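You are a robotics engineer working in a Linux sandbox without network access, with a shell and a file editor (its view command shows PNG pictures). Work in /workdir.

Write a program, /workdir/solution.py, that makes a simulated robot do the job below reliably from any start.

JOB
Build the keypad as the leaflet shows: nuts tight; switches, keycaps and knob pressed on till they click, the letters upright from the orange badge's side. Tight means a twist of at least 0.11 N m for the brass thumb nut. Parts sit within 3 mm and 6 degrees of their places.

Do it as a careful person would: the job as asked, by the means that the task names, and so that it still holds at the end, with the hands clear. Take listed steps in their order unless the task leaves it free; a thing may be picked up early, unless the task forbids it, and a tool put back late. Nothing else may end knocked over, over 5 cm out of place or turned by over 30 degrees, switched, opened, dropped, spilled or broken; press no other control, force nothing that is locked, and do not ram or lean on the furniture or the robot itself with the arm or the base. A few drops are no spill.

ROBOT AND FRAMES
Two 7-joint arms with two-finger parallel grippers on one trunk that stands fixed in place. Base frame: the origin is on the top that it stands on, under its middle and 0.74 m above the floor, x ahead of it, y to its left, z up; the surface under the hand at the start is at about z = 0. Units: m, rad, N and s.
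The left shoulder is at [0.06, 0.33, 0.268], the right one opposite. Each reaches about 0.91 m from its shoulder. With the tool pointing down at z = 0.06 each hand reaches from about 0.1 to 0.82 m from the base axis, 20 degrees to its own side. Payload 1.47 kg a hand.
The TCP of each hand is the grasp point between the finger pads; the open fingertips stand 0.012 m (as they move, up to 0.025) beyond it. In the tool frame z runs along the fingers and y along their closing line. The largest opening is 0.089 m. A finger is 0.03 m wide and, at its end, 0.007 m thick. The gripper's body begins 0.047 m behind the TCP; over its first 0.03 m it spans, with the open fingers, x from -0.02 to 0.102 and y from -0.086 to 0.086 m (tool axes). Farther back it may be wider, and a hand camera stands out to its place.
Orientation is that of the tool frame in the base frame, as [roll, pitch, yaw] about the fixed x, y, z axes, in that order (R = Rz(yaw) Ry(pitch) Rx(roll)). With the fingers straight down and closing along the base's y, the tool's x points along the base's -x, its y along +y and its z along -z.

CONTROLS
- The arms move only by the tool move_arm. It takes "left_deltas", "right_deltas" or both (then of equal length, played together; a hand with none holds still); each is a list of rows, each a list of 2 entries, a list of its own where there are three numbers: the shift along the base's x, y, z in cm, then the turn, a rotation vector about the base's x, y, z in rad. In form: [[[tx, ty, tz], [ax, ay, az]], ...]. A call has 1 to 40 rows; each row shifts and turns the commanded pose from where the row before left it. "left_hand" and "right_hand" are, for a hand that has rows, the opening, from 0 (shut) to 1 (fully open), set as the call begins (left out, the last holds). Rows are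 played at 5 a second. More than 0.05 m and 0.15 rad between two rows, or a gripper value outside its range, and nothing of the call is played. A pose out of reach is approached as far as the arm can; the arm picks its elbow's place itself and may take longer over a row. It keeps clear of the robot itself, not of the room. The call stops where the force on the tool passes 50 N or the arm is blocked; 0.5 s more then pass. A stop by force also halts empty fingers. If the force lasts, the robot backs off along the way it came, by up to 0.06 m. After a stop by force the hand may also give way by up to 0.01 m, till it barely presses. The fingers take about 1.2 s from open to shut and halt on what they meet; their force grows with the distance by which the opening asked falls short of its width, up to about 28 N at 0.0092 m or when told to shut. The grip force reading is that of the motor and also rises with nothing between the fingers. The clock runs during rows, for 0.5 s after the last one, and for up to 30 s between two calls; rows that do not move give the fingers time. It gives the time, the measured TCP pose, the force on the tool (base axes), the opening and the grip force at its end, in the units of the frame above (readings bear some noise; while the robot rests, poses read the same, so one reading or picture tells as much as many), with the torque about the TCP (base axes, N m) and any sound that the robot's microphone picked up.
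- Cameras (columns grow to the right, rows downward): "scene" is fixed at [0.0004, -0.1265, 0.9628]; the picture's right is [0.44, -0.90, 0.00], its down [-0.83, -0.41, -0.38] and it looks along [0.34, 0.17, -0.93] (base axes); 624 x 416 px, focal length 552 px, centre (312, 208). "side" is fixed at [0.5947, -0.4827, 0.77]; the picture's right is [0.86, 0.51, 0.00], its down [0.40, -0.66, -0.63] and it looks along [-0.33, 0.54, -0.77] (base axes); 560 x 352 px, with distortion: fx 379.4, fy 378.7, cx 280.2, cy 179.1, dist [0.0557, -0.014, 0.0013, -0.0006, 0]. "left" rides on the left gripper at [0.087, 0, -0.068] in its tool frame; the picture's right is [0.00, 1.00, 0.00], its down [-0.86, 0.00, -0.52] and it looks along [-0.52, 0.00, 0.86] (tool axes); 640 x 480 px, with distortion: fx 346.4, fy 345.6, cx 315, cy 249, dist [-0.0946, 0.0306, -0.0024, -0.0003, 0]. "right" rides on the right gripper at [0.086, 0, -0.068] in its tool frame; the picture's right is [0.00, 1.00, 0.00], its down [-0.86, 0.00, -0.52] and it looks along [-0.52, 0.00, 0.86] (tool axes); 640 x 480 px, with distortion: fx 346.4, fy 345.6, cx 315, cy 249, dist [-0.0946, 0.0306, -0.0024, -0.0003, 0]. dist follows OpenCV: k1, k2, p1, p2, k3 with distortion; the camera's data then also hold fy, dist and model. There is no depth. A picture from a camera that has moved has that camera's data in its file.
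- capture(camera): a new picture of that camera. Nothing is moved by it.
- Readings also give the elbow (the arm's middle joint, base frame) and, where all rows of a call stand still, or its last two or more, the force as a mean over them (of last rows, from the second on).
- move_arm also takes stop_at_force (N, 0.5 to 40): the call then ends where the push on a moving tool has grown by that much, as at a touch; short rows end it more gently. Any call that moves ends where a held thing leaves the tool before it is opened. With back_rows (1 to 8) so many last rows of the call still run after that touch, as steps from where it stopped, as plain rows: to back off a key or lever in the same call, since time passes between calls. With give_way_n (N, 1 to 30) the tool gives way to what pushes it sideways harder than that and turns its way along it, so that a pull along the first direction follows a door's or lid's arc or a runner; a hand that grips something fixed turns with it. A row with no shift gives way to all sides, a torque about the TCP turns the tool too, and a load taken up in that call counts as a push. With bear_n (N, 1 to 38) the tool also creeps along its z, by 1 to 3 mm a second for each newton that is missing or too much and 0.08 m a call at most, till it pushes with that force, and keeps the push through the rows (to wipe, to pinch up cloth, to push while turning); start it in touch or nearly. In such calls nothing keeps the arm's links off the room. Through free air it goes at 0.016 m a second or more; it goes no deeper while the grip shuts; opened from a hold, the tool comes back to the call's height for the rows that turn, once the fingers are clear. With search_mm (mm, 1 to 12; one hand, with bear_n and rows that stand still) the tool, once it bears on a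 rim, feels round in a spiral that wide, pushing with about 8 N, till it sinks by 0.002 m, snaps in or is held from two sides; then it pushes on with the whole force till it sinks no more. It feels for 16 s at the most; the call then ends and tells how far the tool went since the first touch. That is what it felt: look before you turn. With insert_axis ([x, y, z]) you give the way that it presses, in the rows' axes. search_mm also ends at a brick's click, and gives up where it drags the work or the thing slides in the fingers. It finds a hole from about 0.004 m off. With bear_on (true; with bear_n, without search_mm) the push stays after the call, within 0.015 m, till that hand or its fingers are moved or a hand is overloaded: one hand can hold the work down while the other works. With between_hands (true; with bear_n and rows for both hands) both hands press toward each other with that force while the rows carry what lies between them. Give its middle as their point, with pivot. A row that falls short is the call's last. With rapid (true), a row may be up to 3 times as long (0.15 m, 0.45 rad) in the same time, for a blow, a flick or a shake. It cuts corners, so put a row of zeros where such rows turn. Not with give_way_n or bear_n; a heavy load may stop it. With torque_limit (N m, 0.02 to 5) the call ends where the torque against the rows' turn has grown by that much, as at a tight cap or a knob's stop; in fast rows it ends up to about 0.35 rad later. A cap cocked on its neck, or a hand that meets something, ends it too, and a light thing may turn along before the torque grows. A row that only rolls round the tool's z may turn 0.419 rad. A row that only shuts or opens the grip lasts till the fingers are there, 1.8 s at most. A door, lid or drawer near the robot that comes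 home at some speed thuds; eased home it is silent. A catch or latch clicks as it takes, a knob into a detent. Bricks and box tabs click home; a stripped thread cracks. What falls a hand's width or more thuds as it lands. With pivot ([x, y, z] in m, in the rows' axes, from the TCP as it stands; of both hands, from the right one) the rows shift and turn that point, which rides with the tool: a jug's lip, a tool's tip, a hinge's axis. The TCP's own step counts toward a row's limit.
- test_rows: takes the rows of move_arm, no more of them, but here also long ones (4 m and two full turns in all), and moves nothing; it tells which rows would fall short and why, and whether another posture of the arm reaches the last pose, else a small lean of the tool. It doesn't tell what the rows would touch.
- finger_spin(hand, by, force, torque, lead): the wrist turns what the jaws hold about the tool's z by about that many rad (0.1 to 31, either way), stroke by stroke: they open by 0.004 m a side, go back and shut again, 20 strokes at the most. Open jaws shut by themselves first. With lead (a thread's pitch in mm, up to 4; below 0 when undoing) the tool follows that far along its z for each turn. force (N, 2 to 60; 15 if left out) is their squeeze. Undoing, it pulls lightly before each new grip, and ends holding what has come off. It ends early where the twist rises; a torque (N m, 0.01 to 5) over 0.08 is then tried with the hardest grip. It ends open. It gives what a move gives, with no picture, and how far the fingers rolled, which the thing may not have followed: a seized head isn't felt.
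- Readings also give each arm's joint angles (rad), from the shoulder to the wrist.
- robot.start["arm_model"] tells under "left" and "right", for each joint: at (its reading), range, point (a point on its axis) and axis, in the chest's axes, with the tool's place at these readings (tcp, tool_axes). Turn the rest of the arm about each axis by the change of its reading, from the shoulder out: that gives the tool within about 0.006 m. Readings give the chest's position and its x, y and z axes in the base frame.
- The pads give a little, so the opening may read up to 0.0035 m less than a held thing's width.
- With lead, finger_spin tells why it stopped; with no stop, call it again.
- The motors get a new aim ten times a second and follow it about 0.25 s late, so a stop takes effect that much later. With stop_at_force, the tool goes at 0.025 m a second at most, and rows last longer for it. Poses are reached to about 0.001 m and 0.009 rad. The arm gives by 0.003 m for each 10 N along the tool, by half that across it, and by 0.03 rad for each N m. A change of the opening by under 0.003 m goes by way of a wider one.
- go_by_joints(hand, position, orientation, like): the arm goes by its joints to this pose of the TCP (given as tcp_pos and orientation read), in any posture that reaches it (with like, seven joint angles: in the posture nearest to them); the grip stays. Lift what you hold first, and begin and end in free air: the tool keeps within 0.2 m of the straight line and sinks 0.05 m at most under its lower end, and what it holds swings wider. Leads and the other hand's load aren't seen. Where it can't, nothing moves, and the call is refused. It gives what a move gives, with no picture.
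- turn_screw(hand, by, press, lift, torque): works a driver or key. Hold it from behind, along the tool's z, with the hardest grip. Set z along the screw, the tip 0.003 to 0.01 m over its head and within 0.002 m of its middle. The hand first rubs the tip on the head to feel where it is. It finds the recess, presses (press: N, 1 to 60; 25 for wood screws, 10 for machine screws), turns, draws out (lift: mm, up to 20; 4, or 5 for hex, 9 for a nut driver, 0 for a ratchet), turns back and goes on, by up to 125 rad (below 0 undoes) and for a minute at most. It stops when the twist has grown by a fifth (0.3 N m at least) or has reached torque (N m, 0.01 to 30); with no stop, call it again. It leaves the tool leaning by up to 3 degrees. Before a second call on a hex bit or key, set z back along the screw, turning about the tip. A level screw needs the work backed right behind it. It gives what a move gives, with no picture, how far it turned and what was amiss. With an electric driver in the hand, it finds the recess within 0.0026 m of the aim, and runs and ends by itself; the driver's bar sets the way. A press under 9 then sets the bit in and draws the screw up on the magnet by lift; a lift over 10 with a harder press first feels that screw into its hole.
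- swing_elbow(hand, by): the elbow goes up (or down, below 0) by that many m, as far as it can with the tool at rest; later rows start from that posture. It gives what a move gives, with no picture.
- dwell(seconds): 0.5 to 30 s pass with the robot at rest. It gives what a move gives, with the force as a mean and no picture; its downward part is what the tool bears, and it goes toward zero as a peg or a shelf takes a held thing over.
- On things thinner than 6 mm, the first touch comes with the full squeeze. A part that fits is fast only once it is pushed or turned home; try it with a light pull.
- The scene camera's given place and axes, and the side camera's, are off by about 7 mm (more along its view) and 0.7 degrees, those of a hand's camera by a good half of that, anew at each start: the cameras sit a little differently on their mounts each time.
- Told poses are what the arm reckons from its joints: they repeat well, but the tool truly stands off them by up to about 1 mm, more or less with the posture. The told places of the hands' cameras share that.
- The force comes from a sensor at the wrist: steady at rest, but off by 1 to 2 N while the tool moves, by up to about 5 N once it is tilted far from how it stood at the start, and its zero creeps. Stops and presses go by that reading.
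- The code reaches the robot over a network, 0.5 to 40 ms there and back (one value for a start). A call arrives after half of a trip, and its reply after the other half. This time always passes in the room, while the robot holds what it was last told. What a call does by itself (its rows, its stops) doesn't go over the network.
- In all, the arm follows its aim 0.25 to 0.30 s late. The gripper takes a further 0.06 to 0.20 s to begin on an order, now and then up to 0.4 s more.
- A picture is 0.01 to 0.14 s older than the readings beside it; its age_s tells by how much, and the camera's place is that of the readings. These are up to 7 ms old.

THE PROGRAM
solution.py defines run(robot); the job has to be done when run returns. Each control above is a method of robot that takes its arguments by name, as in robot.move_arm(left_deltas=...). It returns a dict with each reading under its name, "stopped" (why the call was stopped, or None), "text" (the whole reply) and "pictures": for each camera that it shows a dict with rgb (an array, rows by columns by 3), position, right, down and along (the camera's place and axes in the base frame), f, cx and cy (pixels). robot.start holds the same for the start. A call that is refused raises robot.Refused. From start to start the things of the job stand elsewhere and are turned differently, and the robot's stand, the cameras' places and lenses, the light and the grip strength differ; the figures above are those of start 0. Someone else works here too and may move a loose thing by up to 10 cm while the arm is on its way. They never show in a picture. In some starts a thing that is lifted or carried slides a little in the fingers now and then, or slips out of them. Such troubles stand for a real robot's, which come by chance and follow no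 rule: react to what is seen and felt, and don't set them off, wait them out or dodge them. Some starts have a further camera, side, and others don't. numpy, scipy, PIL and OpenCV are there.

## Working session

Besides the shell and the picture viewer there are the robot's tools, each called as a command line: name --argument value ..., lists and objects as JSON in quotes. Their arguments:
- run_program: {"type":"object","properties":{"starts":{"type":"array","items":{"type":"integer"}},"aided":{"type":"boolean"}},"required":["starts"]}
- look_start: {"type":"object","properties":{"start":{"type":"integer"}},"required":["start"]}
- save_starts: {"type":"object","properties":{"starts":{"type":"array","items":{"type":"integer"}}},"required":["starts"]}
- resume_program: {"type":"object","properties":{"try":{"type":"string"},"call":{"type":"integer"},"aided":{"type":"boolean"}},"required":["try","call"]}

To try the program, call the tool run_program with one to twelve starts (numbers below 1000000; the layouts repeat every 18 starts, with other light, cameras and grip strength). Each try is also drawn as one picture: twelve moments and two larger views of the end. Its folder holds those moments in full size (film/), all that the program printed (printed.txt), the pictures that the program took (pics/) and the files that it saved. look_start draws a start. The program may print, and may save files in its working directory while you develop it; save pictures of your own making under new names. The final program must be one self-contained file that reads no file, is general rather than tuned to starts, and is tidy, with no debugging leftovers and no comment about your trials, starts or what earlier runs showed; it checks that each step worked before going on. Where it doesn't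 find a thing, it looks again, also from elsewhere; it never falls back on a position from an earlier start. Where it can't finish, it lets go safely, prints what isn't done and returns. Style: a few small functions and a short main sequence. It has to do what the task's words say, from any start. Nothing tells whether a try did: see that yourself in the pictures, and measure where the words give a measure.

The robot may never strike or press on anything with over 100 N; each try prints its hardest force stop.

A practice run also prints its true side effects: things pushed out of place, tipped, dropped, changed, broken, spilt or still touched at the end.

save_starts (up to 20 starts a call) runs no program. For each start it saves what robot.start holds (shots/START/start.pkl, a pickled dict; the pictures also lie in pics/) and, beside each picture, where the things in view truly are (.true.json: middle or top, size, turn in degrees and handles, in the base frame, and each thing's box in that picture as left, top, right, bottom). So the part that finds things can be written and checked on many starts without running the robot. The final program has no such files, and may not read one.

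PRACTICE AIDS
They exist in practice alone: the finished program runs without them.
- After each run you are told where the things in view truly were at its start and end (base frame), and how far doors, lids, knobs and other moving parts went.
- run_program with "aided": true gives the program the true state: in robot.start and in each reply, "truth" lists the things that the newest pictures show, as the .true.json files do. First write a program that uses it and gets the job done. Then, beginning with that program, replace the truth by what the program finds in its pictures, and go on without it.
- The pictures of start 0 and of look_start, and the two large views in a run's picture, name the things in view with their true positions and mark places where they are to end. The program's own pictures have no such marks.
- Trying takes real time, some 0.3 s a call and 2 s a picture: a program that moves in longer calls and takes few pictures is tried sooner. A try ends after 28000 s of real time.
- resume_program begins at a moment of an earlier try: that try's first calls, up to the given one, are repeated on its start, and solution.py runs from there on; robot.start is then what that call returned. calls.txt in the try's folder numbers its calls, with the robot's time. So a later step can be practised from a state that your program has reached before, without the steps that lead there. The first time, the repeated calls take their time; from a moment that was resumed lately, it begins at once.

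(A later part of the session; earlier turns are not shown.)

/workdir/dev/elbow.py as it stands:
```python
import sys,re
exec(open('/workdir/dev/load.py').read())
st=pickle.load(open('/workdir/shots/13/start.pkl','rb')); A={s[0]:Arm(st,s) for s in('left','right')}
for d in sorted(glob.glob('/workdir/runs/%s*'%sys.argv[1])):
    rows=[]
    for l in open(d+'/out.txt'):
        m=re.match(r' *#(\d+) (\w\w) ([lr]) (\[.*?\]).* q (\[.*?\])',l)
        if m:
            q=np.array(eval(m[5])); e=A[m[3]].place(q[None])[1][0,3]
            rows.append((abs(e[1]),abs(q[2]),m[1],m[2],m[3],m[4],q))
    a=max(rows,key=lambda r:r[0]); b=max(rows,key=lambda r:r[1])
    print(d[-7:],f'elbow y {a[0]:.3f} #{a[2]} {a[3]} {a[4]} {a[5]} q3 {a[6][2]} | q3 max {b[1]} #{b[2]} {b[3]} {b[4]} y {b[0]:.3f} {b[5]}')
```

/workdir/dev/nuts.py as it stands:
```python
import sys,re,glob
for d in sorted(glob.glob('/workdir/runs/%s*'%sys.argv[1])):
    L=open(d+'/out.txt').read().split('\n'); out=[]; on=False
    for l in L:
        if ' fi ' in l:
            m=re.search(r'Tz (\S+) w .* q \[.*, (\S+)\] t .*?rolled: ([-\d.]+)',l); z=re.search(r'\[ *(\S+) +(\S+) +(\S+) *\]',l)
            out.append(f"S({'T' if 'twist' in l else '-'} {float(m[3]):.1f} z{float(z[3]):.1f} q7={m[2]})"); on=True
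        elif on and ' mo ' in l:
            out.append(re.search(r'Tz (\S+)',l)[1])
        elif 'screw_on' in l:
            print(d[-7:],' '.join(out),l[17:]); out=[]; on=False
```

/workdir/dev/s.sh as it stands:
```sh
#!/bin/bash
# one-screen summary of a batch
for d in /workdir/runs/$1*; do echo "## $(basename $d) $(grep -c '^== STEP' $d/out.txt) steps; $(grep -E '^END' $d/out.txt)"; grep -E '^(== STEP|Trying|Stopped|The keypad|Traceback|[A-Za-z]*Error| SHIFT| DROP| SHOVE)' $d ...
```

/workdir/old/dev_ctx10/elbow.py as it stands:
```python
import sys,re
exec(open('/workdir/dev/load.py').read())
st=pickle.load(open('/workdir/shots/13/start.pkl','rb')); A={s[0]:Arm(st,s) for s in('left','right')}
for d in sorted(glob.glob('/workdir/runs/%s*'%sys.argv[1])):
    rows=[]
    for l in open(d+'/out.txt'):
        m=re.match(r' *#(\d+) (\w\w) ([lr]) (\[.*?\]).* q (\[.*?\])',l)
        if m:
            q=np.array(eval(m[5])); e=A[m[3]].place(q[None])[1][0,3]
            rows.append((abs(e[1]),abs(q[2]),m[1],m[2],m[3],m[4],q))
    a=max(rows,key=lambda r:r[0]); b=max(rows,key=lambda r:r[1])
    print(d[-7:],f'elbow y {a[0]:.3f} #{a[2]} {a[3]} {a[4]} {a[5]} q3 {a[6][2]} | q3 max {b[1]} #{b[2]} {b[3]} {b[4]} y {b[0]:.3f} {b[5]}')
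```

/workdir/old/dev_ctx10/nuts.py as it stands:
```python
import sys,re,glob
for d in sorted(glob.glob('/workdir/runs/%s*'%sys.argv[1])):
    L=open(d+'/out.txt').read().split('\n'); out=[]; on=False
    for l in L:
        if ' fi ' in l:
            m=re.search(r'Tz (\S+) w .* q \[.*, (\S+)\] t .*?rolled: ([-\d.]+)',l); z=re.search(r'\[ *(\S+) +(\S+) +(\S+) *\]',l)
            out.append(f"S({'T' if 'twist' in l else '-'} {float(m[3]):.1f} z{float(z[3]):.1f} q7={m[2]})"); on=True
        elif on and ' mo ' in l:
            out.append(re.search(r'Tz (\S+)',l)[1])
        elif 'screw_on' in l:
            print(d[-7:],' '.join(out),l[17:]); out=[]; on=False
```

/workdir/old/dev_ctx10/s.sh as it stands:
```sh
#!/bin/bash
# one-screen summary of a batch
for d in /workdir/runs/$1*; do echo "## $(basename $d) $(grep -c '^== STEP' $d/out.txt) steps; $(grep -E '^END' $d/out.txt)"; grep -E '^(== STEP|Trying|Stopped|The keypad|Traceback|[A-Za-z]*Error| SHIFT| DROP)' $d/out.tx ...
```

```bash
cd /workdir; dev/s.sh 039 60 24 | sed 's/the [a-z]* has slipped out of the fingers/slip/g'; python3 dev/nuts.py 039; python3 dev/elbow.py 039 | tail -3
```

```text
## 039_start162 16 steps; END calls 550 t 2391 cpu 96 MB 249
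nut: shift nut|switch: shift switch|switch: the switch cannot be taken hold of.|switch: the switch is not where it was seen.|switch: the switch came loose again.|switch: shift switch|switch: the part is stuck.|switch: shift switch|switch: the part is stuck.|switch: shift switch|knob: The keypad is built.|
## 039_start163 16 steps; END calls 588 t 2315 cpu 69 MB 247
foam: shift base|nut: shift nut|switch: the switch no longer lies as it did.|switch: the switch is not where it was seen.|2x switch: shift switch|red: shift red|yellow: shift yellow|knob: The keypad is built.|
## 039_start165 16 steps; END calls 522 t 2092 cpu 64 MB 248
2x nut: shift nut|switch: shift switch|switch: the switch is not where it was seen.|green: shift green|white: shift white|knob: The keypad is built.|
## 039_start167 16 steps; END calls 653 t 2766 cpu 83 MB 246
foam: shift green|foam: shift nut|foam: shift switch|foam: shift base|nut: shift nut|switch: the switch came loose again.|4x switch: shift switch|red: shift red|red: the red has slipped in the fingers.|knob: The keypad is built.|
## 039_start169 16 steps; END calls 594 t 2629 cpu 89 MB 249
circuit: slip.|switch: shift switch|switch: the switch has slipped in the fingers.|red: the red no longer lies as it did.|red: the red is not where it was seen.|yellow: shift yellow|knob: shift knob|knob: The keypad is built.|
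## 039_start170 16 steps; END calls 768 t 2831 cpu 96 MB 249
circuit: slip.|plate: shift nut|7x plate: shift base|switch: the switch is not where it was seen.|switch: the switch came loose again.|4x switch: shift switch|green: shift green|yellow: shift yellow|white: shift white|knob: The keypad is built.|
## 039_start171 16 steps; END calls 616 t 2661 cpu 79 MB 246
switch: shift switch|switch: the switch came loose again.|switch: shift switch|switch: the switch does not go into its place.|green: shift green|green: the green does not go into its place.|knob: shift knob|knob: The keypad is built.|
## 039_start172 16 steps; END calls 588 t 2383 cpu 77 MB 245
foam: shift base|circuit: shift circuit|2x switch: shift switch|switch: the switch came loose again.|switch: shift switch|switch: the part is stuck.|2x switch: shift switch|red: shift red|knob: The keypad is built.|
## 039_start177 5 steps; END calls 661 t 2409 cpu 109 MB 249
nut: the nut did not come tight.|nut: shift nut|nut: the part is stuck.|nut: shift nut|nut: the part is stuck.|nut: shift nut|nut: the part is stuck.|nut: shift nut|nut: the part is stuck.|nut: shift nut|nut: the part is stuck.|nut: shift nut|nut: the part is stuck.|nut: shift nut|nut: the part is stuck.|nut: shift nut|nut: the part is stuck.|nut: shift nut|nut: the part is stuck.|nut: shift nut|nut: the part is stuck.|nut: shift nut|nut: the part is stuck.|nut: shift nut|
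## 039_start178 5 steps; END calls 662 t 2539 cpu 104 MB 250
2x nut: shift nut|nut: the nut did not come tight.|nut: shift nut|nut: the part is stuck.|nut: shift nut|nut: the part is stuck.|nut: shift nut|nut: the part is stuck.|nut: shift nut|nut: the part is stuck.|nut: shift nut|nut: the part is stuck.|nut: shift nut|nut: the part is stuck.|nut: shift nut|nut: the part is stuck.|nut: shift nut|nut: the part is stuck.|nut: shift nut|nut: the part is stuck.|nut: shift nut|nut: the part is stuck.|nut: shift nut|nut: the part is stuck.|
tart162 S(- 17.5 z59.4 q7=-2.72) S(- 15.7 z56.5 q7=-2.73) S(T 4.0 z55.7 q7=0.3) -0.01 -0.02 0.17 gap 10.0 -> -1.4 True
tart162 S(- 20.1 z59.9 q7=-3.03) S(- 15.7 z57.8 q7=-3.0) S(T 1.5 z57.2 q7=-1.72) 0.0 0.0 0.15 0.19 gap 10.3 -> -0.7 True
tart163 S(- 21.1 z59.3 q7=3.06) S(- 15.7 z57.6 q7=3.06) S(T 0.0 z57.3 q7=0.43) -0.01 -0.01 0.11 0.09 0.1 0.13 0.06 0.05 gap 10.2 -> 0.5 True
tart163 S(- 16.6 z59.8 q7=2.64) S(- 15.7 z57.1 q7=2.67) S(T 5.0 z56.1 q7=0.43) 0.0 0.01 0.14 0.15 0.14 0.07 0.05 0.11 gap 9.5 -> 0.9 True
tart165 S(- 21.1 z61.1 q7=-2.36) S(- 16.2 z59.9 q7=-2.87) S(T 0.0 z59.7 q7=-0.17) 0.02 0.02 0.12 0.17 0.22 gap 10.0 -> 2.6 True
tart165 S(- 21.1 z58.7 q7=-2.35) S(T 15.7 z56.4 q7=-1.85) -0.01 0.0 0.14 0.15 gap 10.5 -> -1.5 True
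tart167 S(- 18.2 z59.0 q7=2.6) S(- 15.9 z57.1 q7=2.75) S(T 3.2 z56.4 q7=-0.02) 0.0 0.01 0.18 gap 9.7 -> -0.6 True
tart167 S(- 15.9 z59.3 q7=2.8) S(- 15.7 z57.7 q7=2.82) S(T 5.4 z56.0 q7=1.57) 0.0 0.04 0.17 gap 9.7 -> -0.3 True
tart169 S(- 19.0 z61.2 q7=2.86) S(- 15.5 z59.2 q7=2.72) S(T 2.3 z58.9 q7=1.53) 0.0 0.0 0.14 0.12 0.03 0.03 0.08 0.13 gap 10.4 -> 1.4 True
tart169 S(- 21.1 z59.5 q7=2.44) S(T 15.7 z56.3 q7=2.18) 0.01 0.01 0.1 0.09 0.1 0.06 0.01 0.06 S(T 0.0 z56.1 q7=-0.22) 0.0 0.02 0.11 0.11 0.05 0.01 0.13 0.11 gap 9.8 -> -0.7 True
tart170 S(- 20.8 z51.5 q7=3.06) S(- 15.7 z48.6 q7=3.08) S(T 0.7 z48.0 q7=0.28) 0.0 0.01 0.16 gap 9.8 -> -2.0 True
tart170 S(- 17.8 z50.6 q7=2.7) S(- 15.7 z49.4 q7=2.69) S(T 3.9 z48.2 q7=0.53) 0.0 -0.02 0.19 gap 9.7 -> -0.2 True
tart171 S(- 19.4 z59.2 q7=-3.06) S(- 15.7 z56.4 q7=-3.06) S(T 1.9 z55.5 q7=-1.36) 0.01 0.02 0.18 gap 9.6 -> -1.5 True
tart171 S(- 20.6 z58.4 q7=-2.57) S(- 15.9 z55.4 q7=-2.75) S(T 0.7 z54.8 q7=0.44) 0.02 0.05 0.16 0.28 gap 10.1 -> -1.6 True
tart172 S(- 21.1 z59.9 q7=-2.34) S(T 15.5 z59.0 q7=-1.84) -0.01 0.01 0.15 gap 10.2 -> 1.3 True
tart172 S(- 17.6 z61.2 q7=3.06) S(- 15.7 z59.6 q7=3.05) S(T 3.6 z59.3 q7=0.06) 0.02 0.0 0.19 gap 10.1 -> 2.7 True
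tart177 S(- 21.1 z58.4 q7=3.06) S(- 15.9 z56.2 q7=3.06) S(T 0.0 z56.3 q7=0.45) 0.01 0.02 0.18 gap 9.2 -> -0.2 True
tart178 S(- 21.1 z58.5 q7=-2.42) S(- 16.1 z57.3 q7=-2.78) S(T 0.2 z57.6 q7=-0.0) 0.01 0.02 0.18 gap 10.1 -> 1.1 True
tart172 elbow y 0.440 #15 go l [230.1 101.1 269.3] q3 0.03 | q3 max 1.61 #67 mo r y 0.183 [257.2  14.3  94.3]
tart177 elbow y 0.479 #640 go r [ 195.6 -133.   269.4] q3 0.03 | q3 max 1.01 #162 fi l y 0.278 [321.7 -86.2  61.8]
tart178 elbow y 0.472 #558 go r [ 207.5 -139.2  270.6] q3 0.02 | q3 max 0.9 #193 fi l y 0.240 [ 321.1 -136.6   61.7]
```

```bash
cd /workdir; ls runs | tail -15; wc -l dev/p*.py; cat dev/p7_job.py
```

```text
038_start148
038_start151
038_start153
038_start155
038_start158
039_start162
039_start163
039_start165
039_start167
039_start169
039_start170
039_start171
039_start172
039_start177
039_start178
  282 dev/p1_geometry.py
  206 dev/p2_view.py
   60 dev/p3_room.py
  207 dev/p4_find.py
  290 dev/p5_arm.py
  149 dev/p6_grasp.py
  399 dev/p7_job.py
   14 dev/pv.py
 1607 total


# ------------------------------------------------------------------ fastening; 'gap' is the part's height over its seat

def lay_on(hand, gap):
    """Lowers a strip over the studs, and rubs it lightly on their tips if it meets them. Tells whether it went down."""
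    low = release_height(hand.hold, hand.width)
    hand.advance(gap() - low, force=3, step=2 * MM)
    if gap() > low + 3.5 * MM:
        phase, size = np.linspace(0, 8 * np.pi, 32), np.sqrt(1 - np.linspace(-1, 1, 32) ** 2)[:, None]
        rub = pose(2 * MM * size * np.c_[np.cos(phase), np.sin(phase), 0 * phase], DEG * size * np.outer(np.sin(0.7 * phase), Z))
        hand.line(*hand.aim @ hand.hold @ rub @ inv(hand.hold), bear_n=3)
        hand.advance(gap() - low, force=3, step=2 * MM)
    return gap() < low + 3.5 * MM


def tighten(hand):
    """Turns the nut on with the hardest grip. Tells whether it stands up to the twist."""
    hand.line(hand.aim @ about(Z, min(2.1 + hand.sign * hand.read('joint angles')[6], 0)))  # back from the wrist's limit
    zero, twists = hand.read('ft_torque')[2], [0]
    hand.grip(0)
    while len(twists) < 7 and max(twists) < 0.16:
        hand.line(hand.aim @ about(Z, 0.1))
        twists.append(hand.read('ft_torque')[2] - zero)
    return max(twists) > 0.125


def screw_on(hand, gap):
    """Spins a nut down its stud and tightens it. Tells whether it is tight."""
    hand.advance(gap() + 1 * MM, force=4)
    if gap() > 8 * MM:
        return False
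    for _ in range(6):
        hand.call(hand.robot.finger_spin, hand=hand.side, by=25, force=15, torque=0.15, lead=0.8)
        if 'twist' in hand.stopped and tighten(hand) and gap() < 3 * MM:
            return True
    hand.release()
    raise Trouble('the nut did not come tight')


def press_on(hand, gap):
    """Presses a switch, a keycap or the knob on. Tells whether it clicked home."""
    if not hand.clicked:
        hand.advance(gap() + 4 * MM, force=7)
    if not hand.clicked:
        hand.line(*[hand.aim] * 3, bear_n=12, search_mm=3)
    if not hand.clicked or hand.load.kind != 'switch':  # a hard push may spring a switch that has clicked
        hand.advance(8 * MM, force=15, step=0.5 * MM)
    if not hand.clicked:
        hand.advance(-3 * MM, force=5, step=0.5 * MM)  # it may click as the push comes off
    hand.clicked &= gap() < 2.5 * MM
    return hand.clicked


# ------------------------------------------------------------------ the job

# The leaflet's steps: the part, its place on the base, and the height of its underside over the base's.
STEPS = ([('foam', (0, 0), 11.7), ('circuit', (0, 0), 14.7), ('plate', (0, 0), 16.3)] + [('nut', at, 21.3) for at in STUDS]
         + [('switch', at, 16.9) for at in KEYS] + [(cap, at, 29.3) for cap, at in zip(CAPS, KEYS)] + [('knob', SHAFT, 25.3)])

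# Where the left hand stands to look over the table (x, y, yaw); the right hand mirrors it.
LOOKOUTS = [(0.3, 0.09, 0), (0.3, 0.3, 20 * DEG), (0.28, 0.36, np.pi), (0.23, 0.1, np.pi)]

# How far a fit may stray from what is known: of a thing that lies still, of one that may slide in the fingers,
# and of a strip that is laid on the studs.
LYING = [2 * MM, 2 * MM, 0.15 * MM, 0.003, 0.003, 0.05]
HELD = [0.15 * MM, 1 * MM, 2 * MM, 0.01, 0.02, 0.02]
LAID = [0.5 * MM, 0.5 * MM, 2 * MM, 0.02, 0.03, 0.03]


def apart(shape, A, B):
    """How far two poses of a part are apart along its length, as a vector for each end."""
    ends = shape.middle + np.outer([-1, 1], X) * (shape.half[0] - shape.half[1])
    return apply(A, ends) - apply(B, ends)


class Bench:
    """The two hands at work, and what they know of the room."""

    def __init__(self, robot):
        self.room, self.random = Room(), np.random.default_rng(0)
        self.hands = left, right = [Hand(robot, side, self.room) for side in ('left', 'right')]
        left.other, right.other = right, left
        self.checked, self.setbacks = False, 0

    def noise(self, count):
        """Random costs that grow with the setbacks, so that what went wrong is tried in another way."""
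        return self.random.random(count) * 0.3 * min(self.setbacks, 5)

    def survey(self):
        """Looks over the whole table, each time from slightly other places after a setback."""
        views = []
        for hand in sorted(self.hands, key=lambda hand: hand.parked):
            for x, y, yaw in LOOKOUTS:
                shift = (self.noise(2) - self.noise(2)) * 0.04
                turn = np.array([0, -1, 1, -2, 2]) * 15 * DEG
                hand.go(hand_pose([x + shift[0], (y + shift[1]) * hand.sign, 0.27], yaw * hand.sign + turn), np.abs(turn) + self.noise(5))
                if hand.mount is MOUNT:
                    hand.calibrate()
                views.append(hand.look())
        map_table(views, self.room)
        self.room.surveyed, self.checked = True, False

    def look_at(self, point, distance, shun):
        """A close picture of the point, if possible from another side than the eyes to be shunned."""
        yaw, lean, ray, extra = grid(turns(12), np.array([0, -20, 20, 35]) * DEG, np.array([28, 42]) * DEG, [0, 0.015, 0.04, 0.1]).T
        sight = np.c_[-np.sin(ray), 0 * ray, np.cos(ray)] * (distance + extra)[:, None]
        poses = hand_pose(point, yaw, lean) @ pose(-sight - MOUNT[:3, 3])
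        eyes = apply(poses, MOUNT[:3, 3])
        rays = unit(eyes - point)
        costs = 12 * extra + np.abs(lean) + 3 * np.abs(np.arccos(rays[:, 2]) - 28 * DEG) + 9 * self.room.hidden(eyes, point)
        costs += self.noise(len(poses)) + sum(4 * np.maximum(0.8 - norm(rays - unit(eye - point), axis=1), 0) for eye in shun)
        options = [(cost, i, hand) for hand in self.hands for cost, i in hand.choices(poses, costs + 0.4 * hand.parked)]
        for _, i, hand in sorted(options, key=lambda option: option[0]):
            if hand.travel(poses[i]):
                return hand.look()
        raise Trouble('no hand finds a way to look there')

    def inspect(self, part):
        """Finds exactly how the part and its small neighbours lie, from two close pictures."""
        views = []
        for _ in range(2):
            views.append(self.look_at(part.centre, 0.2 if part.kind in LONG else 0.13, [view.eye for view in views]))
        near = [other for other in self.room.all(*SMALL) if other is not part and norm(other.centre - part.centre) < 50 * MM]
        for thing in [part, *near]:
            for view in views:
                view.explain(self.room.but(thing))
            blockers = [other for other in self.room.all(*LONG) if other is not thing]
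            T, share = locate(views, thing, blockers)
            if thing.kind in STRIPS and share < 0.7:  # one that lies askew needs a second round
                T, share = locate(views, Thing(thing.kind, T), blockers)
            thing.sure = share > 0.5
            if thing.sure:
                thing.pose = T
            elif thing is part:
                self.room.mistakes.append(Thing(part.kind, part.pose))
                self.room.surveyed = False
                raise Trouble(f'the {part.kind} is not where it was seen')

    def follow(self, hand, part):
        """Looks whether the part still lies as it did, and gives the slight motion that corrects its pose."""
        blockers = [other for other in self.room.all(*LONG) if other is not part]
        slack = np.r_[np.abs(part.pose[:3, :3].T) @ LYING[:3], LYING[3:]]
        T, share = fit_edges([hand.look()], part.shape, part.pose, slack, blockers)
        if share < 0.35 or norm(apart(part.shape, T, part.pose), axis=1).max() > 3 * MM:
            raise Trouble(f'the {part.kind} no longer lies as it did')
        motion, part.pose = T @ inv(part.pose), T
        return motion

    def grasp(self, part, grasps):
        """Shuts a hand on the part with the best of the grasps. Gives that hand, or None if none can be done."""
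        tools, holds, widths, openings, costs = grasps
        hidden = sum(self.room.hidden(apply(T, MOUNT[:3, 3]), part.centre) for T in (tools, hover(tools)))
        shared, options = self.noise(len(tools)) + 3 * hidden, []
        for hand, own in zip(self.hands, costs):
            options += [(cost, i, hand) for cost, i in hand.options(tools, widths, openings, own + shared + 0.4 * hand.parked, part)]
        for _, i, hand in sorted(options, key=lambda option: option[0]):
            if hand.travel(hover(tools[i])):
                self.close_on(hand, part, tools[i], holds[i], widths[i], openings[i])
                return hand
        return None

    def close_on(self, hand, part, T, hold, width, opening):
        """Takes hold of the part from the hover pose, watching it all the way."""
        T = self.follow(hand, part) @ T
        hand.shunned.append(hover(T))
        hand.line(backed(T), step=6 * MM, opening=opening)
        hand.advance(20 * MM, force=4, step=4 * MM)
        if norm(hand.tool[:3, 3] - T[:3, 3]) > 2.5 * MM:
            raise Trouble(f'the fingers do not get down to the {part.kind}')
        T = self.follow(hand, part) @ T
        hand.hold = along(X, apply(inv(hand.tool), T[:3, 3])[0]) @ along(Z, apply(inv(hand.tool), T[:3, 3])[2]) @ hold
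        squeeze, hand.clicked = (3 if part.kind == 'foam' else 12) * MM, False
        hand.grip(width - squeeze)
        if not -4 * MM < hand.width - width < 2 * MM:
            hand.grip(opening)
            raise Trouble(f'the fingers did not get hold of the {part.kind}')
        hand.load, hand.empty_width = part, (hand.width + width - squeeze) / 2
        self.room.things.remove(part)

    def set_down(self, hand, *sites):
        """Sets the load down where there is room. If it touches down too soon, the table needs another look."""
        tools, costs = resting_places(hand, sites)
        T = tools[hand.approach(tools, costs + self.noise(len(tools)))]
        hand.line(backed(T))
        hand.advance(22 * MM, force=3, step=2 * MM)
        self.room.surveyed &= hand.tool[2, 3] < T[2, 3] + 7 * MM
        hand.release()

    def seize(self, part):
        """Takes hold of the part in any way. Gives the hand, or None."""
        return self.grasp(part, shifting_grasps(self.hands, part, False)) or self.grasp(part, shifting_grasps(self.hands, part, True))

    def shove(self, strip):
        """Pushes a strip along, so that an end comes clear of what it lies against. Tells whether that could be done."""
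        tools, strokes, costs = shoves(self.room, strip)
        options = []
        for hand in self.hands:
            way = sum(hand.crowding(pose(share * strokes) @ tools, 0.0, MM, gone=[strip]) for share in (0.33, 0.67, 1)) / 3
            options += [(cost, i, hand) for cost, i in hand.options(tools, 0.0, MM, costs + way + self.noise(len(tools)))]
        for _, i, hand in sorted(options, key=lambda option: option[0]):
            if hand.travel(hover(tools[i])):
                self.follow(hand, strip)
                hand.grip(0)
                hand.line(backed(tools[i]), tools[i], step=4 * MM, stop_at_force=4)
                if hand.tool[2, 3] < tools[i, 2, 3] + 2 * MM:
                    start, end = hand.aim, pose(strokes[i]) @ hand.aim
                    any(hand.line(end, step=3 * MM, stop_at_force=force) for force in (8, 12, 16))
                    hand.line(along(unit(strokes[i]), -3 * MM) @ hand.aim)
                    strip.pose = pose(0.9 * (hand.aim - start)[:3, 3]) @ strip.pose
                hand.withdraw()
                self.room.surveyed = False
                return True
        return False

    def shift(self, part, *sites):
        """Moves the part to a free spot, more upright; or else a neighbour that keeps the fingers from it."""
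        stubborn = part.kind in STRIPS and self.setbacks % 5 == 4
        hand = not stubborn and self.seize(part)
        if not hand and part.kind in STRIPS and self.shove(part):
            raise Trouble(f'the {part.kind} had to be pushed clear')
        gaps = {other: part.shape.hull.distance(apply(inv(part.pose), [other.centre]), 1)[0]
                for other in self.room.all(*KIT) if other is not part and other.kind != 'base'}
        for other in sorted(gaps, key=lambda other: gaps[other] + 0.02 * self.noise(1)[0]):
            if not hand and gaps[other] < 45 * MM:
                self.inspect(other)
                hand = self.seize(other)
        if not hand:
            raise Trouble(f'the {part.kind} cannot be taken hold of')
        hand.withdraw()
        self.set_down(hand, *sites)

    def workable(self):
        """Whether the base lies firm and well out on the table, and a hand can turn all round over each stud."""
        base, hold, loose = self.room.keypad.pose, upright_holds('nut')[0][0], self.room.all(*STRIPS, *SMALL)
        feet = apply(base, grid([-70, 70], [-20, 20], [0]) * MM)
        if (np.abs(feet[:, 2] - self.room.ground(feet)) > 3.5 * MM).any() or feet[:, 0].min() < 0.18:
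            return False
        height = 45 if 'switch' in self.room.fitted else 30
        rounds = [base @ pose(np.r_[at, height] * MM) @ spins('nut') @ inv(hold) for at in STUDS]
        return all(any(np.isfinite(hand.crowding(tools, 19 * MM, 26 * MM, gone=loose)).sum() > 10
                       for hand in self.hands if hand.reach(tools[0]) > SPINNING) for tools in rounds)

    def move_base(self):
        """Takes one step toward a better place for the base: clears a part from there, or else moves the base."""
        site = building_site(self.room)
        for part in self.room.litter(site)[:1]:
            self.inspect(part)
            return self.shift(part, site)
        return self.shift(self.room.keypad)

    def get_ready(self):
        """Empties the hands, and makes sure of where things are and that the base lies well."""
        for hand in self.hands:
            if not hand.parked and hand.margins(hand.read('joint angles')[None]).min() < 0:
                hand.withdraw()
            if hand.load:
                self.set_down(hand)
            if hand.width < OPEN - 5 * MM:
                hand.grip(OPEN)
        if not self.room.surveyed or not self.room.all('base'):
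            self.survey()
        if not self.checked:
            keypad = self.room.keypad
            if keypad.sure and any(part.kind in STRIPS for part in self.room.litter(keypad)):
                return True  # it does not show well till that strip is gone
            self.inspect(keypad)
            self.checked = self.workable()
            if not self.checked:
                self.move_base()
        return self.checked

    def sight_keypad(self, views):
        """Corrects the keypad's pose, which may have crept a little, from pictures that show a stretch of it."""
        keypad = self.room.keypad
        fits = [(*fit_edges(views, keypad.shape, keypad.pose @ along(X, shift), LYING, radii=(9, 6, 4, 3, 2, 2)), shift)
                for shift in np.array([0, -4, 4]) * MM]
        T, share, _ = max(fits, key=lambda fit: fit[1] - 5 * abs(fit[2]))
        if share < 0.4 or norm(apart(keypad.shape, T, keypad.pose), axis=1).max() > 6 * MM:
            raise Trouble('the base no longer lies as it did')
        keypad.pose = T

    def bring(self, hand, seat):
        """Carries the load to just over its seat, by sight of both."""
        part, keypad = hand.load, self.room.keypad
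        seats = along(Z, release_height(hand.hold, hand.width)) @ seat @ spins(part.kind)
        seat = seats[hand.approach(keypad.pose @ seats @ inv(hand.hold), self.noise(len(seats)))]
        views, above = [], hand.aim
        for aside in (-50 * MM, 50 * MM) if part.kind in STRIPS else (0,):
            if aside:
                hand.line(along(keypad.pose[:3, 1], aside) @ above)
            view = hand.look()
            held, share = fit_edges([view], part.shape, hand.tool @ hand.hold, HELD, radii=(9, 6, 4, 3, 2, 2))
            view.fingers.append(Thing(part.kind, held))
            views.append(view)
        slip = inv(hand.tool @ hand.hold) @ held
        if share > 0.35:
            hand.hold = hand.hold @ slip
        if share <= 0.35 or norm(slip[:3, 3]) > 3 * MM or tilt(slip) > 4 * DEG:
            raise Trouble(f'the {part.kind} has slipped in the fingers')
        self.sight_keypad(views)
        hand.line(hover(keypad.pose @ seat @ inv(hand.hold)))
        hand.settle(keypad.pose @ seat @ along(Z, (18 if part.kind in STRIPS else 10) * MM) @ inv(hand.hold), part.shape.half[0])

    def fasten(self, hand, seat):
        """Brings the load to its seat, makes it fast there and lets go."""
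        part, keypad = hand.load, self.room.keypad

        def place():
            return (inv(keypad.pose @ seat) @ hand.tool @ hand.hold)[:3, 3]
        method = lay_on if part.kind in STRIPS else screw_on if part.kind == 'nut' else press_on
        for attempt in range(3):
            if attempt or part.kind in STRIPS or norm(place()[:2]) > (5 if part.kind == 'nut' else 2) * MM:
                hand.withdraw()
                self.bring(hand, seat)
            if method(hand, lambda: place()[2]):
                hand.release()
                if method is press_on and not hand.clicked:
                    raise Trouble(f'the {part.kind} came loose again')
                return
        raise Trouble(f'the {part.kind} does not go into its place')

    def seated(self, strip, seat):
        """Whether the strip lies down on the studs; the base may have crept a little since it was seen."""
        return (np.abs(apart(strip.shape, strip.pose, self.room.keypad.pose @ seat)) < np.array([6, 6, 2.5]) * MM).all()

    def confirm(self, hand, strip, seat):
        """Looks whether the strip lies in its place."""
        keypad = self.room.keypad
        hand.grip(OPEN)
        strip.pose, share = fit_edges([hand.look()], strip.shape, keypad.pose @ seat, LAID, [keypad])
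        if share < 0.7 or not self.seated(strip, seat):
            raise Trouble(f'the {strip.kind} does not seem to sit in its place')

    def work_on(self, kind, seat):
        """Fits a part of this kind, or first moves what has to be moved for that. Tells whether it is fitted."""
        keypad, parts = self.room.keypad, self.room.all(kind)
        if not parts:
            self.room.surveyed = False
            raise Trouble(f'no {kind} is to be seen')
        part = min(self.room.litter(keypad) or parts, key=lambda part: 0.1 * self.noise(1)[0] + (part.kind == kind)
                   + norm(part.centre - apply(keypad.pose, seat[:3, 3])))
        self.inspect(part)
        if not (part.kind == kind and kind in STRIPS and self.seated(part, seat)):
            fit = part.kind == kind and (kind in STRIPS or tilt(part.pose) < 8 * DEG)
            hand = fit and self.grasp(part, seating_grasps(self.hands, part, keypad.pose @ seat))
            if not hand:
                self.shift(part)
                return False
            try:
                self.fasten(hand, seat)
            except Trouble:
                if hand.load or not hand.clicked:  # else it clicked home as it left the fingers
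                    raise
            if kind in STRIPS:
                self.confirm(hand, part, seat)
        keypad.shape = keypad.shape.joined(part.shape, seat)
        self.room.things = self.room.but(part)
        self.room.fitted.append(kind)
        self.checked &= kind != 'nut'
        return True

    def install(self, kind, seat):
        """Keeps at one step of the leaflet till it is done."""
        self.setbacks = 0
        for hand in self.hands:
            hand.shunned.clear()
        for _ in range(20):
            try:
                if self.get_ready() and self.work_on(kind, seat):
                    return
            except Trouble as trouble:
                print(f'Trying again: {trouble}.')
                self.setbacks, self.checked = self.setbacks + 1, False
                self.room.surveyed &= self.setbacks % 3 > 0
        raise Trouble(f'the {kind} could not be fitted')

    def stand_clear(self):
        """Lets go of anything still held, on what lies under it, and parks the hands."""
        for hand in sorted(self.hands, key=lambda hand: hand.parked):
            if hand.load:
                hand.line(along(Z, -hand.aim[2, 3]) @ hand.aim, step=5 * MM, stop_at_force=3)
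                hand.release()
            try:
                hand.park()
            except Trouble:
                hand.parked = True


def run(robot):
    bench = Bench(robot)
    bench.stand_clear()
    try:
        for kind, at, height in STEPS:
            bench.install(kind, pose(np.r_[at, height] * MM))
        print('The keypad is built.')
    except Trouble as trouble:
        print(f'Stopped: {trouble}. Not done:', ', '.join(step[0] for step in STEPS[len(bench.room.fitted):]))
    bench.stand_clear()
```

```bash
cd /workdir; cat dev/p5_arm.py; cat dev/f.sh dev/o.sh dev/nuts.py
```

```text
# ------------------------------------------------------------------ arms

class Arm:
    """The kinematics of one arm, for a whole stack of postures at once."""

    def __init__(self, start, side):
        model, chest = start['arm_model'][side], np.array(start['chest position'])
        self.at, self.range = np.array(model['at']), np.array(model['range'])
        self.points, self.axes = model['point'] + chest, unit(np.array(model['axis']))
        self.tool = with_axes(model['tcp'] + chest, model['tool_axes'])

    def place(self, q):
        """The tool's pose, a point on each joint's axis and that axis."""
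        T, points, axes = np.tile(np.eye(4), (len(q), 1, 1)), [], []
        for point, axis, angle in zip(self.points, self.axes, (q - self.at).T):
            points.append(apply(T, point))
            axes.append(T[:, :3, :3] @ axis)
            T = T @ pose(point) @ about(axis, angle) @ pose(-point)
        return T @ self.tool, np.stack(points, 1), np.stack(axes, 1)

    def solve(self, T, swivel=0.0):
        """Postures with the elbow up for these tool poses, and how far each is from a joint's limit."""
        out = T[:, :3, 3] - 0.2 * T[:, :3, 2] - self.points[0]
        q = np.tile([0, 0, swivel, 2.0, 0, 1.14, 0], (len(T), 1))
        q[:, 0] = self.axes[0, 2] * np.arctan2(out[:, 1], out[:, 0])
        now, _, axes = self.place(q)
        q[:, 6] = np.arctan2((np.cross(now[:, :3, 0], T[:, :3, 0]) * axes[:, 6]).sum(1), (now * T)[:, :3, 0].sum(1))
        for _ in range(14):
            now, points, axes = self.place(q)
            error = np.c_[T[:, :3, 3] - now[:, :3, 3], 0.3 * turn_between(now, T)]
            J = np.concatenate([np.cross(axes, now[:, None, :3, 3] - points), 0.3 * axes], 2)
            J[:, 2] = 0
            step = (J @ np.linalg.solve(J.swapaxes(1, 2) @ J + 1e-4 * np.eye(6), error[..., None]))[..., 0]
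            q = q + step / np.maximum(1, np.abs(step).max(1, keepdims=True) / 0.5)
        q[:, [0, 4, 6]] = (q[:, [0, 4, 6]] + np.pi) % (2 * np.pi) - np.pi
        spare = np.minimum(q - self.range[:, 0], self.range[:, 1] - q).min(1)
        return q, np.where(norm(error, axis=1) < MM, spare, -1)

    def balls(self, q):
        """Balls over the elbow, the forearm and the wrist."""
        points = self.place(q)[1]
        forearm = points[:, 3:4] + np.linspace(0, 1, 5)[:, None] * (points[:, 5:6] - points[:, 3:4])
        return balls(forearm, [0.105, 0.08, 0.065, 0.06, 0.06])


# Where the camera is meant to sit on the hand, the joints' margin, the least height for travel, the fingers' play.
MOUNT = with_axes([86.6 * MM, 0, -67.7 * MM], [[0, 1, 0], [-0.856, 0, -0.517], [-0.517, 0, 0.856]])
SPARE, HEADROOM, PLAY = 0.025, 32 * MM, 7 * MM

# Places in free air by way of which the left hand may travel; the right hand mirrors them.
VIAS = [(0.3, 0.17, 0.2), (0.28, 0.32, 0.3), (0.23, 0.08, 0.15)]


def hand_pose(at, yaw=0.0, lean=0.0):
    """Fingers down; at yaw 0 the camera is on the robot's side, and a lean above 0 raises it."""
    return pose(at) @ about(Z, yaw) @ DOWN @ about(Y, lean)


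def backed(T, length=20 * MM):
    return T @ along(Z, -length)


def hover(T):
    """Where the hand waits before it closes in on a pose."""
    return along(Z, 22 * MM) @ backed(T, 28 * MM)


class Hand:
    """One arm with its gripper and camera. Its load sits at the pose 'hold' in the tool frame."""

    def __init__(self, robot, side, room):
        self.robot, self.side, self.room, self.arm = robot, side, room, Arm(robot.start, side)
        self.sign = 1 if side == 'left' else -1
        self.rests = hand_pose([0.27, 0.4 * self.sign, 0.46], turns(8))
        self.reply, self.mount, self.cast, self.other, self.parked = robot.start, MOUNT, 0.0, None, True
        self.aim, self.load, self.hold, self.empty_width = self.tool, None, None, 0.0
        self.clicked, self.shunned = False, []

    def read(self, name):
        return np.array(self.reply[f'{self.side}_{name}'])

    @property
    def tool(self):
        return pose(self.read('tcp_pos'), Rotation.from_euler('xyz', self.read('orientation')).as_rotvec())

    @property
    def width(self):
        return float(self.read('width'))

    @property
    def stopped(self):
        return self.reply['stopped'] or ''

    def call(self, control, goal=None, **arguments):
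        """Works one of the robot's controls, and heeds what is heard and whether the load is lost.
        Tells whether the hand got to its goal."""
        self.reply = control(**arguments)
        arrived = goal is not None and not self.stopped and 'out of reach' not in self.reply['text']
        self.aim = goal if arrived else self.tool
        for sound in re.findall('snap|click|pop', ' '.join(re.findall('heard.*', self.reply['text']))):
            self.clicked = sound != 'pop'
        if self.load and ('left the tool' in self.stopped or self.width < self.empty_width):
            lost, self.load, self.room.surveyed = self.load, None, False
            if lost.kind in LONG:
                lost.pose, lost.sure = self.tool @ self.hold, False
                self.room.things.append(lost)
            raise Trouble(f'the {lost.kind} has slipped out of the fingers')
        return arrived

    def picture(self):
        return self.robot.capture(camera=self.side)['pictures'][self.side]

    def look(self):
        return View(self.picture(), self.tool, self.mount, self.width, self.cast)

    def line(self, *stops, step=25 * MM, opening=None, **options):
        """Moves straight from pose to pose. Tells whether it got to the last."""
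        rows = []
        for start, stop in zip((self.aim, *stops), stops):
            shift, turn = stop[:3, 3] - start[:3, 3], turn_between(start, stop)
            count = int(np.clip(np.ceil(max(norm(shift) / step, norm(turn) / 0.14)), 1, 40 // len(stops)))
            rows += [[(100 * shift / count).tolist(), (turn / count).tolist()]] * count
        if opening is not None:
            options[self.side + '_hand'] = float(np.clip(opening / OPEN, 0, 1))
        return self.call(self.robot.move_arm, None if 'bear_n' in options else stops[-1], **{self.side + '_deltas': rows}, **options)

    def grip(self, opening):
        self.line(self.aim, opening=opening)

    def advance(self, length, force, step=1 * MM):
        """Moves along the fingers, or back, till that force is met. Tells whether it went all the way."""
        return self.line(self.aim @ along(Z, length), step=step, stop_at_force=force)

    def withdraw(self):
        """Draws back. A load that turns out to be stuck is left where it was."""
        start = self.aim
        self.line(backed(start), hover(start), step=10 * MM, stop_at_force=18 if self.load and self.load.kind == 'base' else 7)
        if self.load and self.stopped:
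            self.line(start, step=3 * MM, stop_at_force=15)
            self.release()
            raise Trouble('the part is stuck')

    def settle(self, T, span):
        """Comes down to the pose, over again till the play of the joints is made up for across that span."""
        aim = T
        for _ in range(3):
            self.line(backed(aim, 8 * MM), aim, step=5 * MM)
            miss, turn = T[:3, 3] - self.tool[:3, 3], turn_between(self.tool, T)
            if norm(miss[:2]) + span * abs(turn[2]) < 0.35 * MM:
                break
            aim = pose(aim[:3, 3] + 0.7 * miss, 0.7 * turn) @ pose(-aim[:3, 3]) @ aim

    def release(self):
        """Lets go of the load and draws back."""
        self.grip(min(self.width + PLAY, OPEN))
        self.load.pose = self.tool @ self.hold
        self.room.things.append(self.load)
        self.load = None
        self.withdraw()

    @cached_property
    def barred(self):
        """Stretches along the columns and the parked other arm, and how far the robot keeps this hand from each."""
        tool, joints, _ = self.other.arm.place(self.other.arm.solve(self.other.rests[:1])[0])
        shoulder, elbow, wrist = joints[0, [0, 3, 5]]
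        return [*((top * [1, 1, 0.175], top, 78 * MM) for top in (self.arm.points[0], shoulder)),
                (shoulder, elbow, 143 * MM), (elbow, wrist, 110 * MM), (wrist, tool[0, :3, 3], 110 * MM)]

    def keeps_off(self, T, own):
        """For each pose, whether these balls of the hand stay as far from the robot itself as the robot insists."""
        points = apply(T, own[..., :3])
        return np.all([from_line(points, a, b) > reach + 0.7 * own[..., 3] for a, b, reach in self.barred], (0, -1))

    def reach(self, T):
        return norm((T[..., :3, 3] - self.arm.points[0])[..., :2], axis=-1)

    def strain(self, T):
        """A cost for reaching far, where the arm is less exact, and for poses like those that did not work."""
        likeness = (1 - norm(T[:, :3, 3] - other[:3, 3], axis=1) / 0.06 - norm(turn_between(other, T), axis=1) / 0.6
                    for other in self.shunned)
        return 3 * np.maximum(self.reach(T) - 0.45, 0) + sum(3 * np.maximum(like, 0) for like in likeness)

    def arm_room(self, q):
        return self.room.clearance(self.arm.balls(q), self.room.all('columns'))

    def margins(self, q):
        """For each posture, the room to spare in travel: about the hand with its load, about the arm, and underneath."""
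        own = hand_balls(round(self.width, 3))
        if self.load:
            own = np.vstack([own, balls(apply(self.hold, self.load.shape.skin), 0)])
        points = apply(self.arm.place(q)[0], own[:, :3])
        hand = self.room.clearance(balls(points, np.maximum(own[:, 3], 10 * MM)))
        return np.c_[hand, self.arm_room(q), points[..., 2].min(-1) - HEADROOM]

    def way_to(self, goal):
        """The postures on the shortest way to the goal that keeps clear of the room and, if it can, of the robot."""
        start, own = self.read('joint angles'), hand_balls(round(self.width, 3))
        least = np.minimum(self.margins(start[None]) - MM, 0)
        middle, ways = (start + goal) / 2, [[]]
        for via in self.arm.solve(hand_pose(np.multiply(VIAS, [1, self.sign, 1]), np.pi))[0]:
            ways += [[np.r_[(middle + share * (via - middle))[:6], roll]]
                     for share in (0.3, 1) for roll in (middle[6], start[6], goal[6])]
            ways += [[np.r_[via[:6], start[6]], np.r_[via[:6], goal[6]]]]
        for wary, way in product((True, False), ways):
            q = np.vstack([np.linspace(a, b, int(np.abs(b - a).max() / 0.05) + 3) for a, b in zip([start, *way], [*way, goal])])
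            q = q[np.minimum(np.abs(q - start).max(1), np.abs(q - goal).max(1)) > 0.05]
            if not len(q) or ((self.margins(q) > least).all() and (not wary or self.keeps_off(self.arm.place(q)[0], own).all())):
                return [*way, goal]
        return []

    def travel(self, T):
        """Goes through free air to the pose. Tells whether a way was found."""
        if not self.other.parked:
            self.other.park()
        way = self.way_to(self.arm.solve(T[None])[0][0])
        for posture in way:
            stop = T if posture is way[-1] else self.arm.place(posture[None])[0][0]
            try:
                self.parked = False
                self.call(self.robot.go_by_joints, stop, hand=self.side, position=stop[:3, 3].tolist(), like=posture.tolist(),
                          orientation=Rotation.from_matrix(stop[:3, :3]).as_euler('xyz').tolist())
            except self.robot.Refused:
                self.shunned.append(T)
                return False
            if self.stopped:
                raise Trouble(f'the {self.side} arm was stopped: {self.stopped}')
        return bool(way)

    def choices(self, poses, costs):
        """A few of the cheapest poses at which the hand can stand, as (cost, index)."""
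        q, spare = self.arm.solve(poses)
        costs = costs + self.strain(poses) + 0.1 * norm(q - self.read('joint angles'), axis=1)
        good = np.argsort(costs)
        good = good[((spare > SPARE) & self.keeps_off(poses, hand_balls(round(self.width, 3))))[good]]
        return [(costs[i], i) for i in good[(self.margins(q[good]) > 0).all(1)][:10]] if len(good) else []

    def go(self, poses, costs=0.0):
        """Travels to the best of the poses that can be reached."""
        if not any(self.travel(poses[i]) for _, i in self.choices(poses, costs)):
            raise Trouble(f'the {self.side} arm finds no way to where it is needed')

    def park(self):
        self.go(self.rests)
        self.parked = True

    def crowding(self, poses, shut, loose, part=None, gone=()):
        """A cost for closing in on each pose and drawing back, with the fingers loose and shut on the part,
        once some things are gone: low where there is room, endless where there is none."""
        q, spare = self.arm.solve(np.vstack([poses, hover(poses)]))
        reached = np.minimum(spare - SPARE, self.arm_room(q)).reshape(2, -1).min(0) > 0
        costs = np.where(reached, self.strain(hover(poses)), np.inf)
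        for widths, ignore in ((loose, gone), (shut, [*gone, part])):
            good = np.flatnonzero(costs < np.inf)
            if len(good):
                own = np.array([hand_balls(width) for width in np.broadcast_to(widths, costs.shape)[good].round(3)])[:, None]
                path = np.concatenate([backed(poses[good, None], np.array([0, 2, 4, 10, 20]) * MM), hover(poses[good, None])], 1)
                gaps = self.room.clearance(balls(apply(path, own[..., :3]), own[..., 3]), ignore, within=5 * MM) / MM
                free = (gaps[:, 0] > -0.8) & (gaps[:, 1:].min(1) > 0.8) & (widths is shut or self.keeps_off(path, own).all(1))
                costs[good] += np.where(free, np.maximum(3 - gaps[:, 2:].min(1), 0) / 3, np.inf)
        return costs

    def options(self, poses, shut, loose, costs, part=None):
        """A few of the cheapest poses on which the hand can close in, as (cost, index)."""
        shut, loose, costs = np.broadcast_arrays(shut, loose, costs + 0.1 * norm(turn_between(self.aim, poses), axis=1))
        order, found = np.argsort(costs)[:np.isfinite(costs).sum()][:4000], []
        for batch in np.split(order, range(100, len(order), 100)):
            if len(batch) and not (len(found) > 5 and costs[batch[0]] > min(found)[0] - 0.2):
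                total = costs[batch] + self.crowding(poses[batch], shut[batch], loose[batch], part)
                found += [option for option in zip(total, batch) if option[0] < np.inf]
        return sorted(found)[:8]

    def approach(self, poses, costs):
        """Carries the load to just short of the best of the poses, and gives its index."""
        for _, i in self.options(poses, self.width, self.width + PLAY, costs):
            if self.travel(hover(poses[i])):
                return i
        raise Trouble(f'the {self.side} hand finds no room where it is needed')

    def calibrate(self):
        """Learns from pictures of its own fingers over the table where the camera sits and what cast it has."""
        shots = []
        for opening in (22 * MM, 50 * MM, OPEN):
            self.grip(opening)
            shots.append((self.picture(), self.width))
        mount, share = fit_mount(shots, MOUNT)
        if share < 0.2:
            raise Trouble(f'the {self.side} camera does not show the fingers well')
        self.mount, self.cast = mount, colour_cast(shots[-1][0]['rgb'])
#!/bin/bash
sed 's/ t [0-9]*\/[0-9]*\/[0-9]*//; s/by=25 force=15 orque=0.15 lead=0.8//; s/the twist at the wrist rose to the torque asked for/TWIST/; s/fingers rolled: //; s/strokes: //; s/ Tz -*0.0[0-4]* / /; s/F\[ *-*0\.[0-9]* *-*0\.[0-9]* *-*0\.[0-9]* *\]//; s/  */ /g; s/true tilt/tt/' | cut -c1-${1:-170}
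#!/bin/bash
cat $(ls -d /workdir/runs/$1 | head -1)/out.txt | sed 's/ q \[[^]]*\]//; s/; the commanded pose.*\(tool got\|measured one\)//; s/stopped in row [0-9]* ([a-z ]*): the force on the tool changed by[a-z ]*/TOUCH /' | cut -c1-${2:-400}
import sys,re,glob
for d in sorted(glob.glob('/workdir/runs/%s*'%sys.argv[1])):
    L=open(d+'/out.txt').read().split('\n'); out=[]; on=False
    for l in L:
        if ' fi ' in l:
            m=re.search(r'Tz (\S+) w .* q \[.*, (\S+)\] t .*?rolled: ([-\d.]+)',l); z=re.search(r'\[ *(\S+) +(\S+) +(\S+) *\]',l)
            out.append(f"S({'T' if 'twist' in l else '-'} {float(m[3]):.1f} z{float(z[3]):.1f} q7={m[2]})"); on=True
        elif on and ' mo ' in l:
            out.append(re.search(r'Tz (\S+)',l)[1])
        elif 'screw_on' in l:
            print(d[-7:],' '.join(out),l[17:]); out=[]; on=False
```

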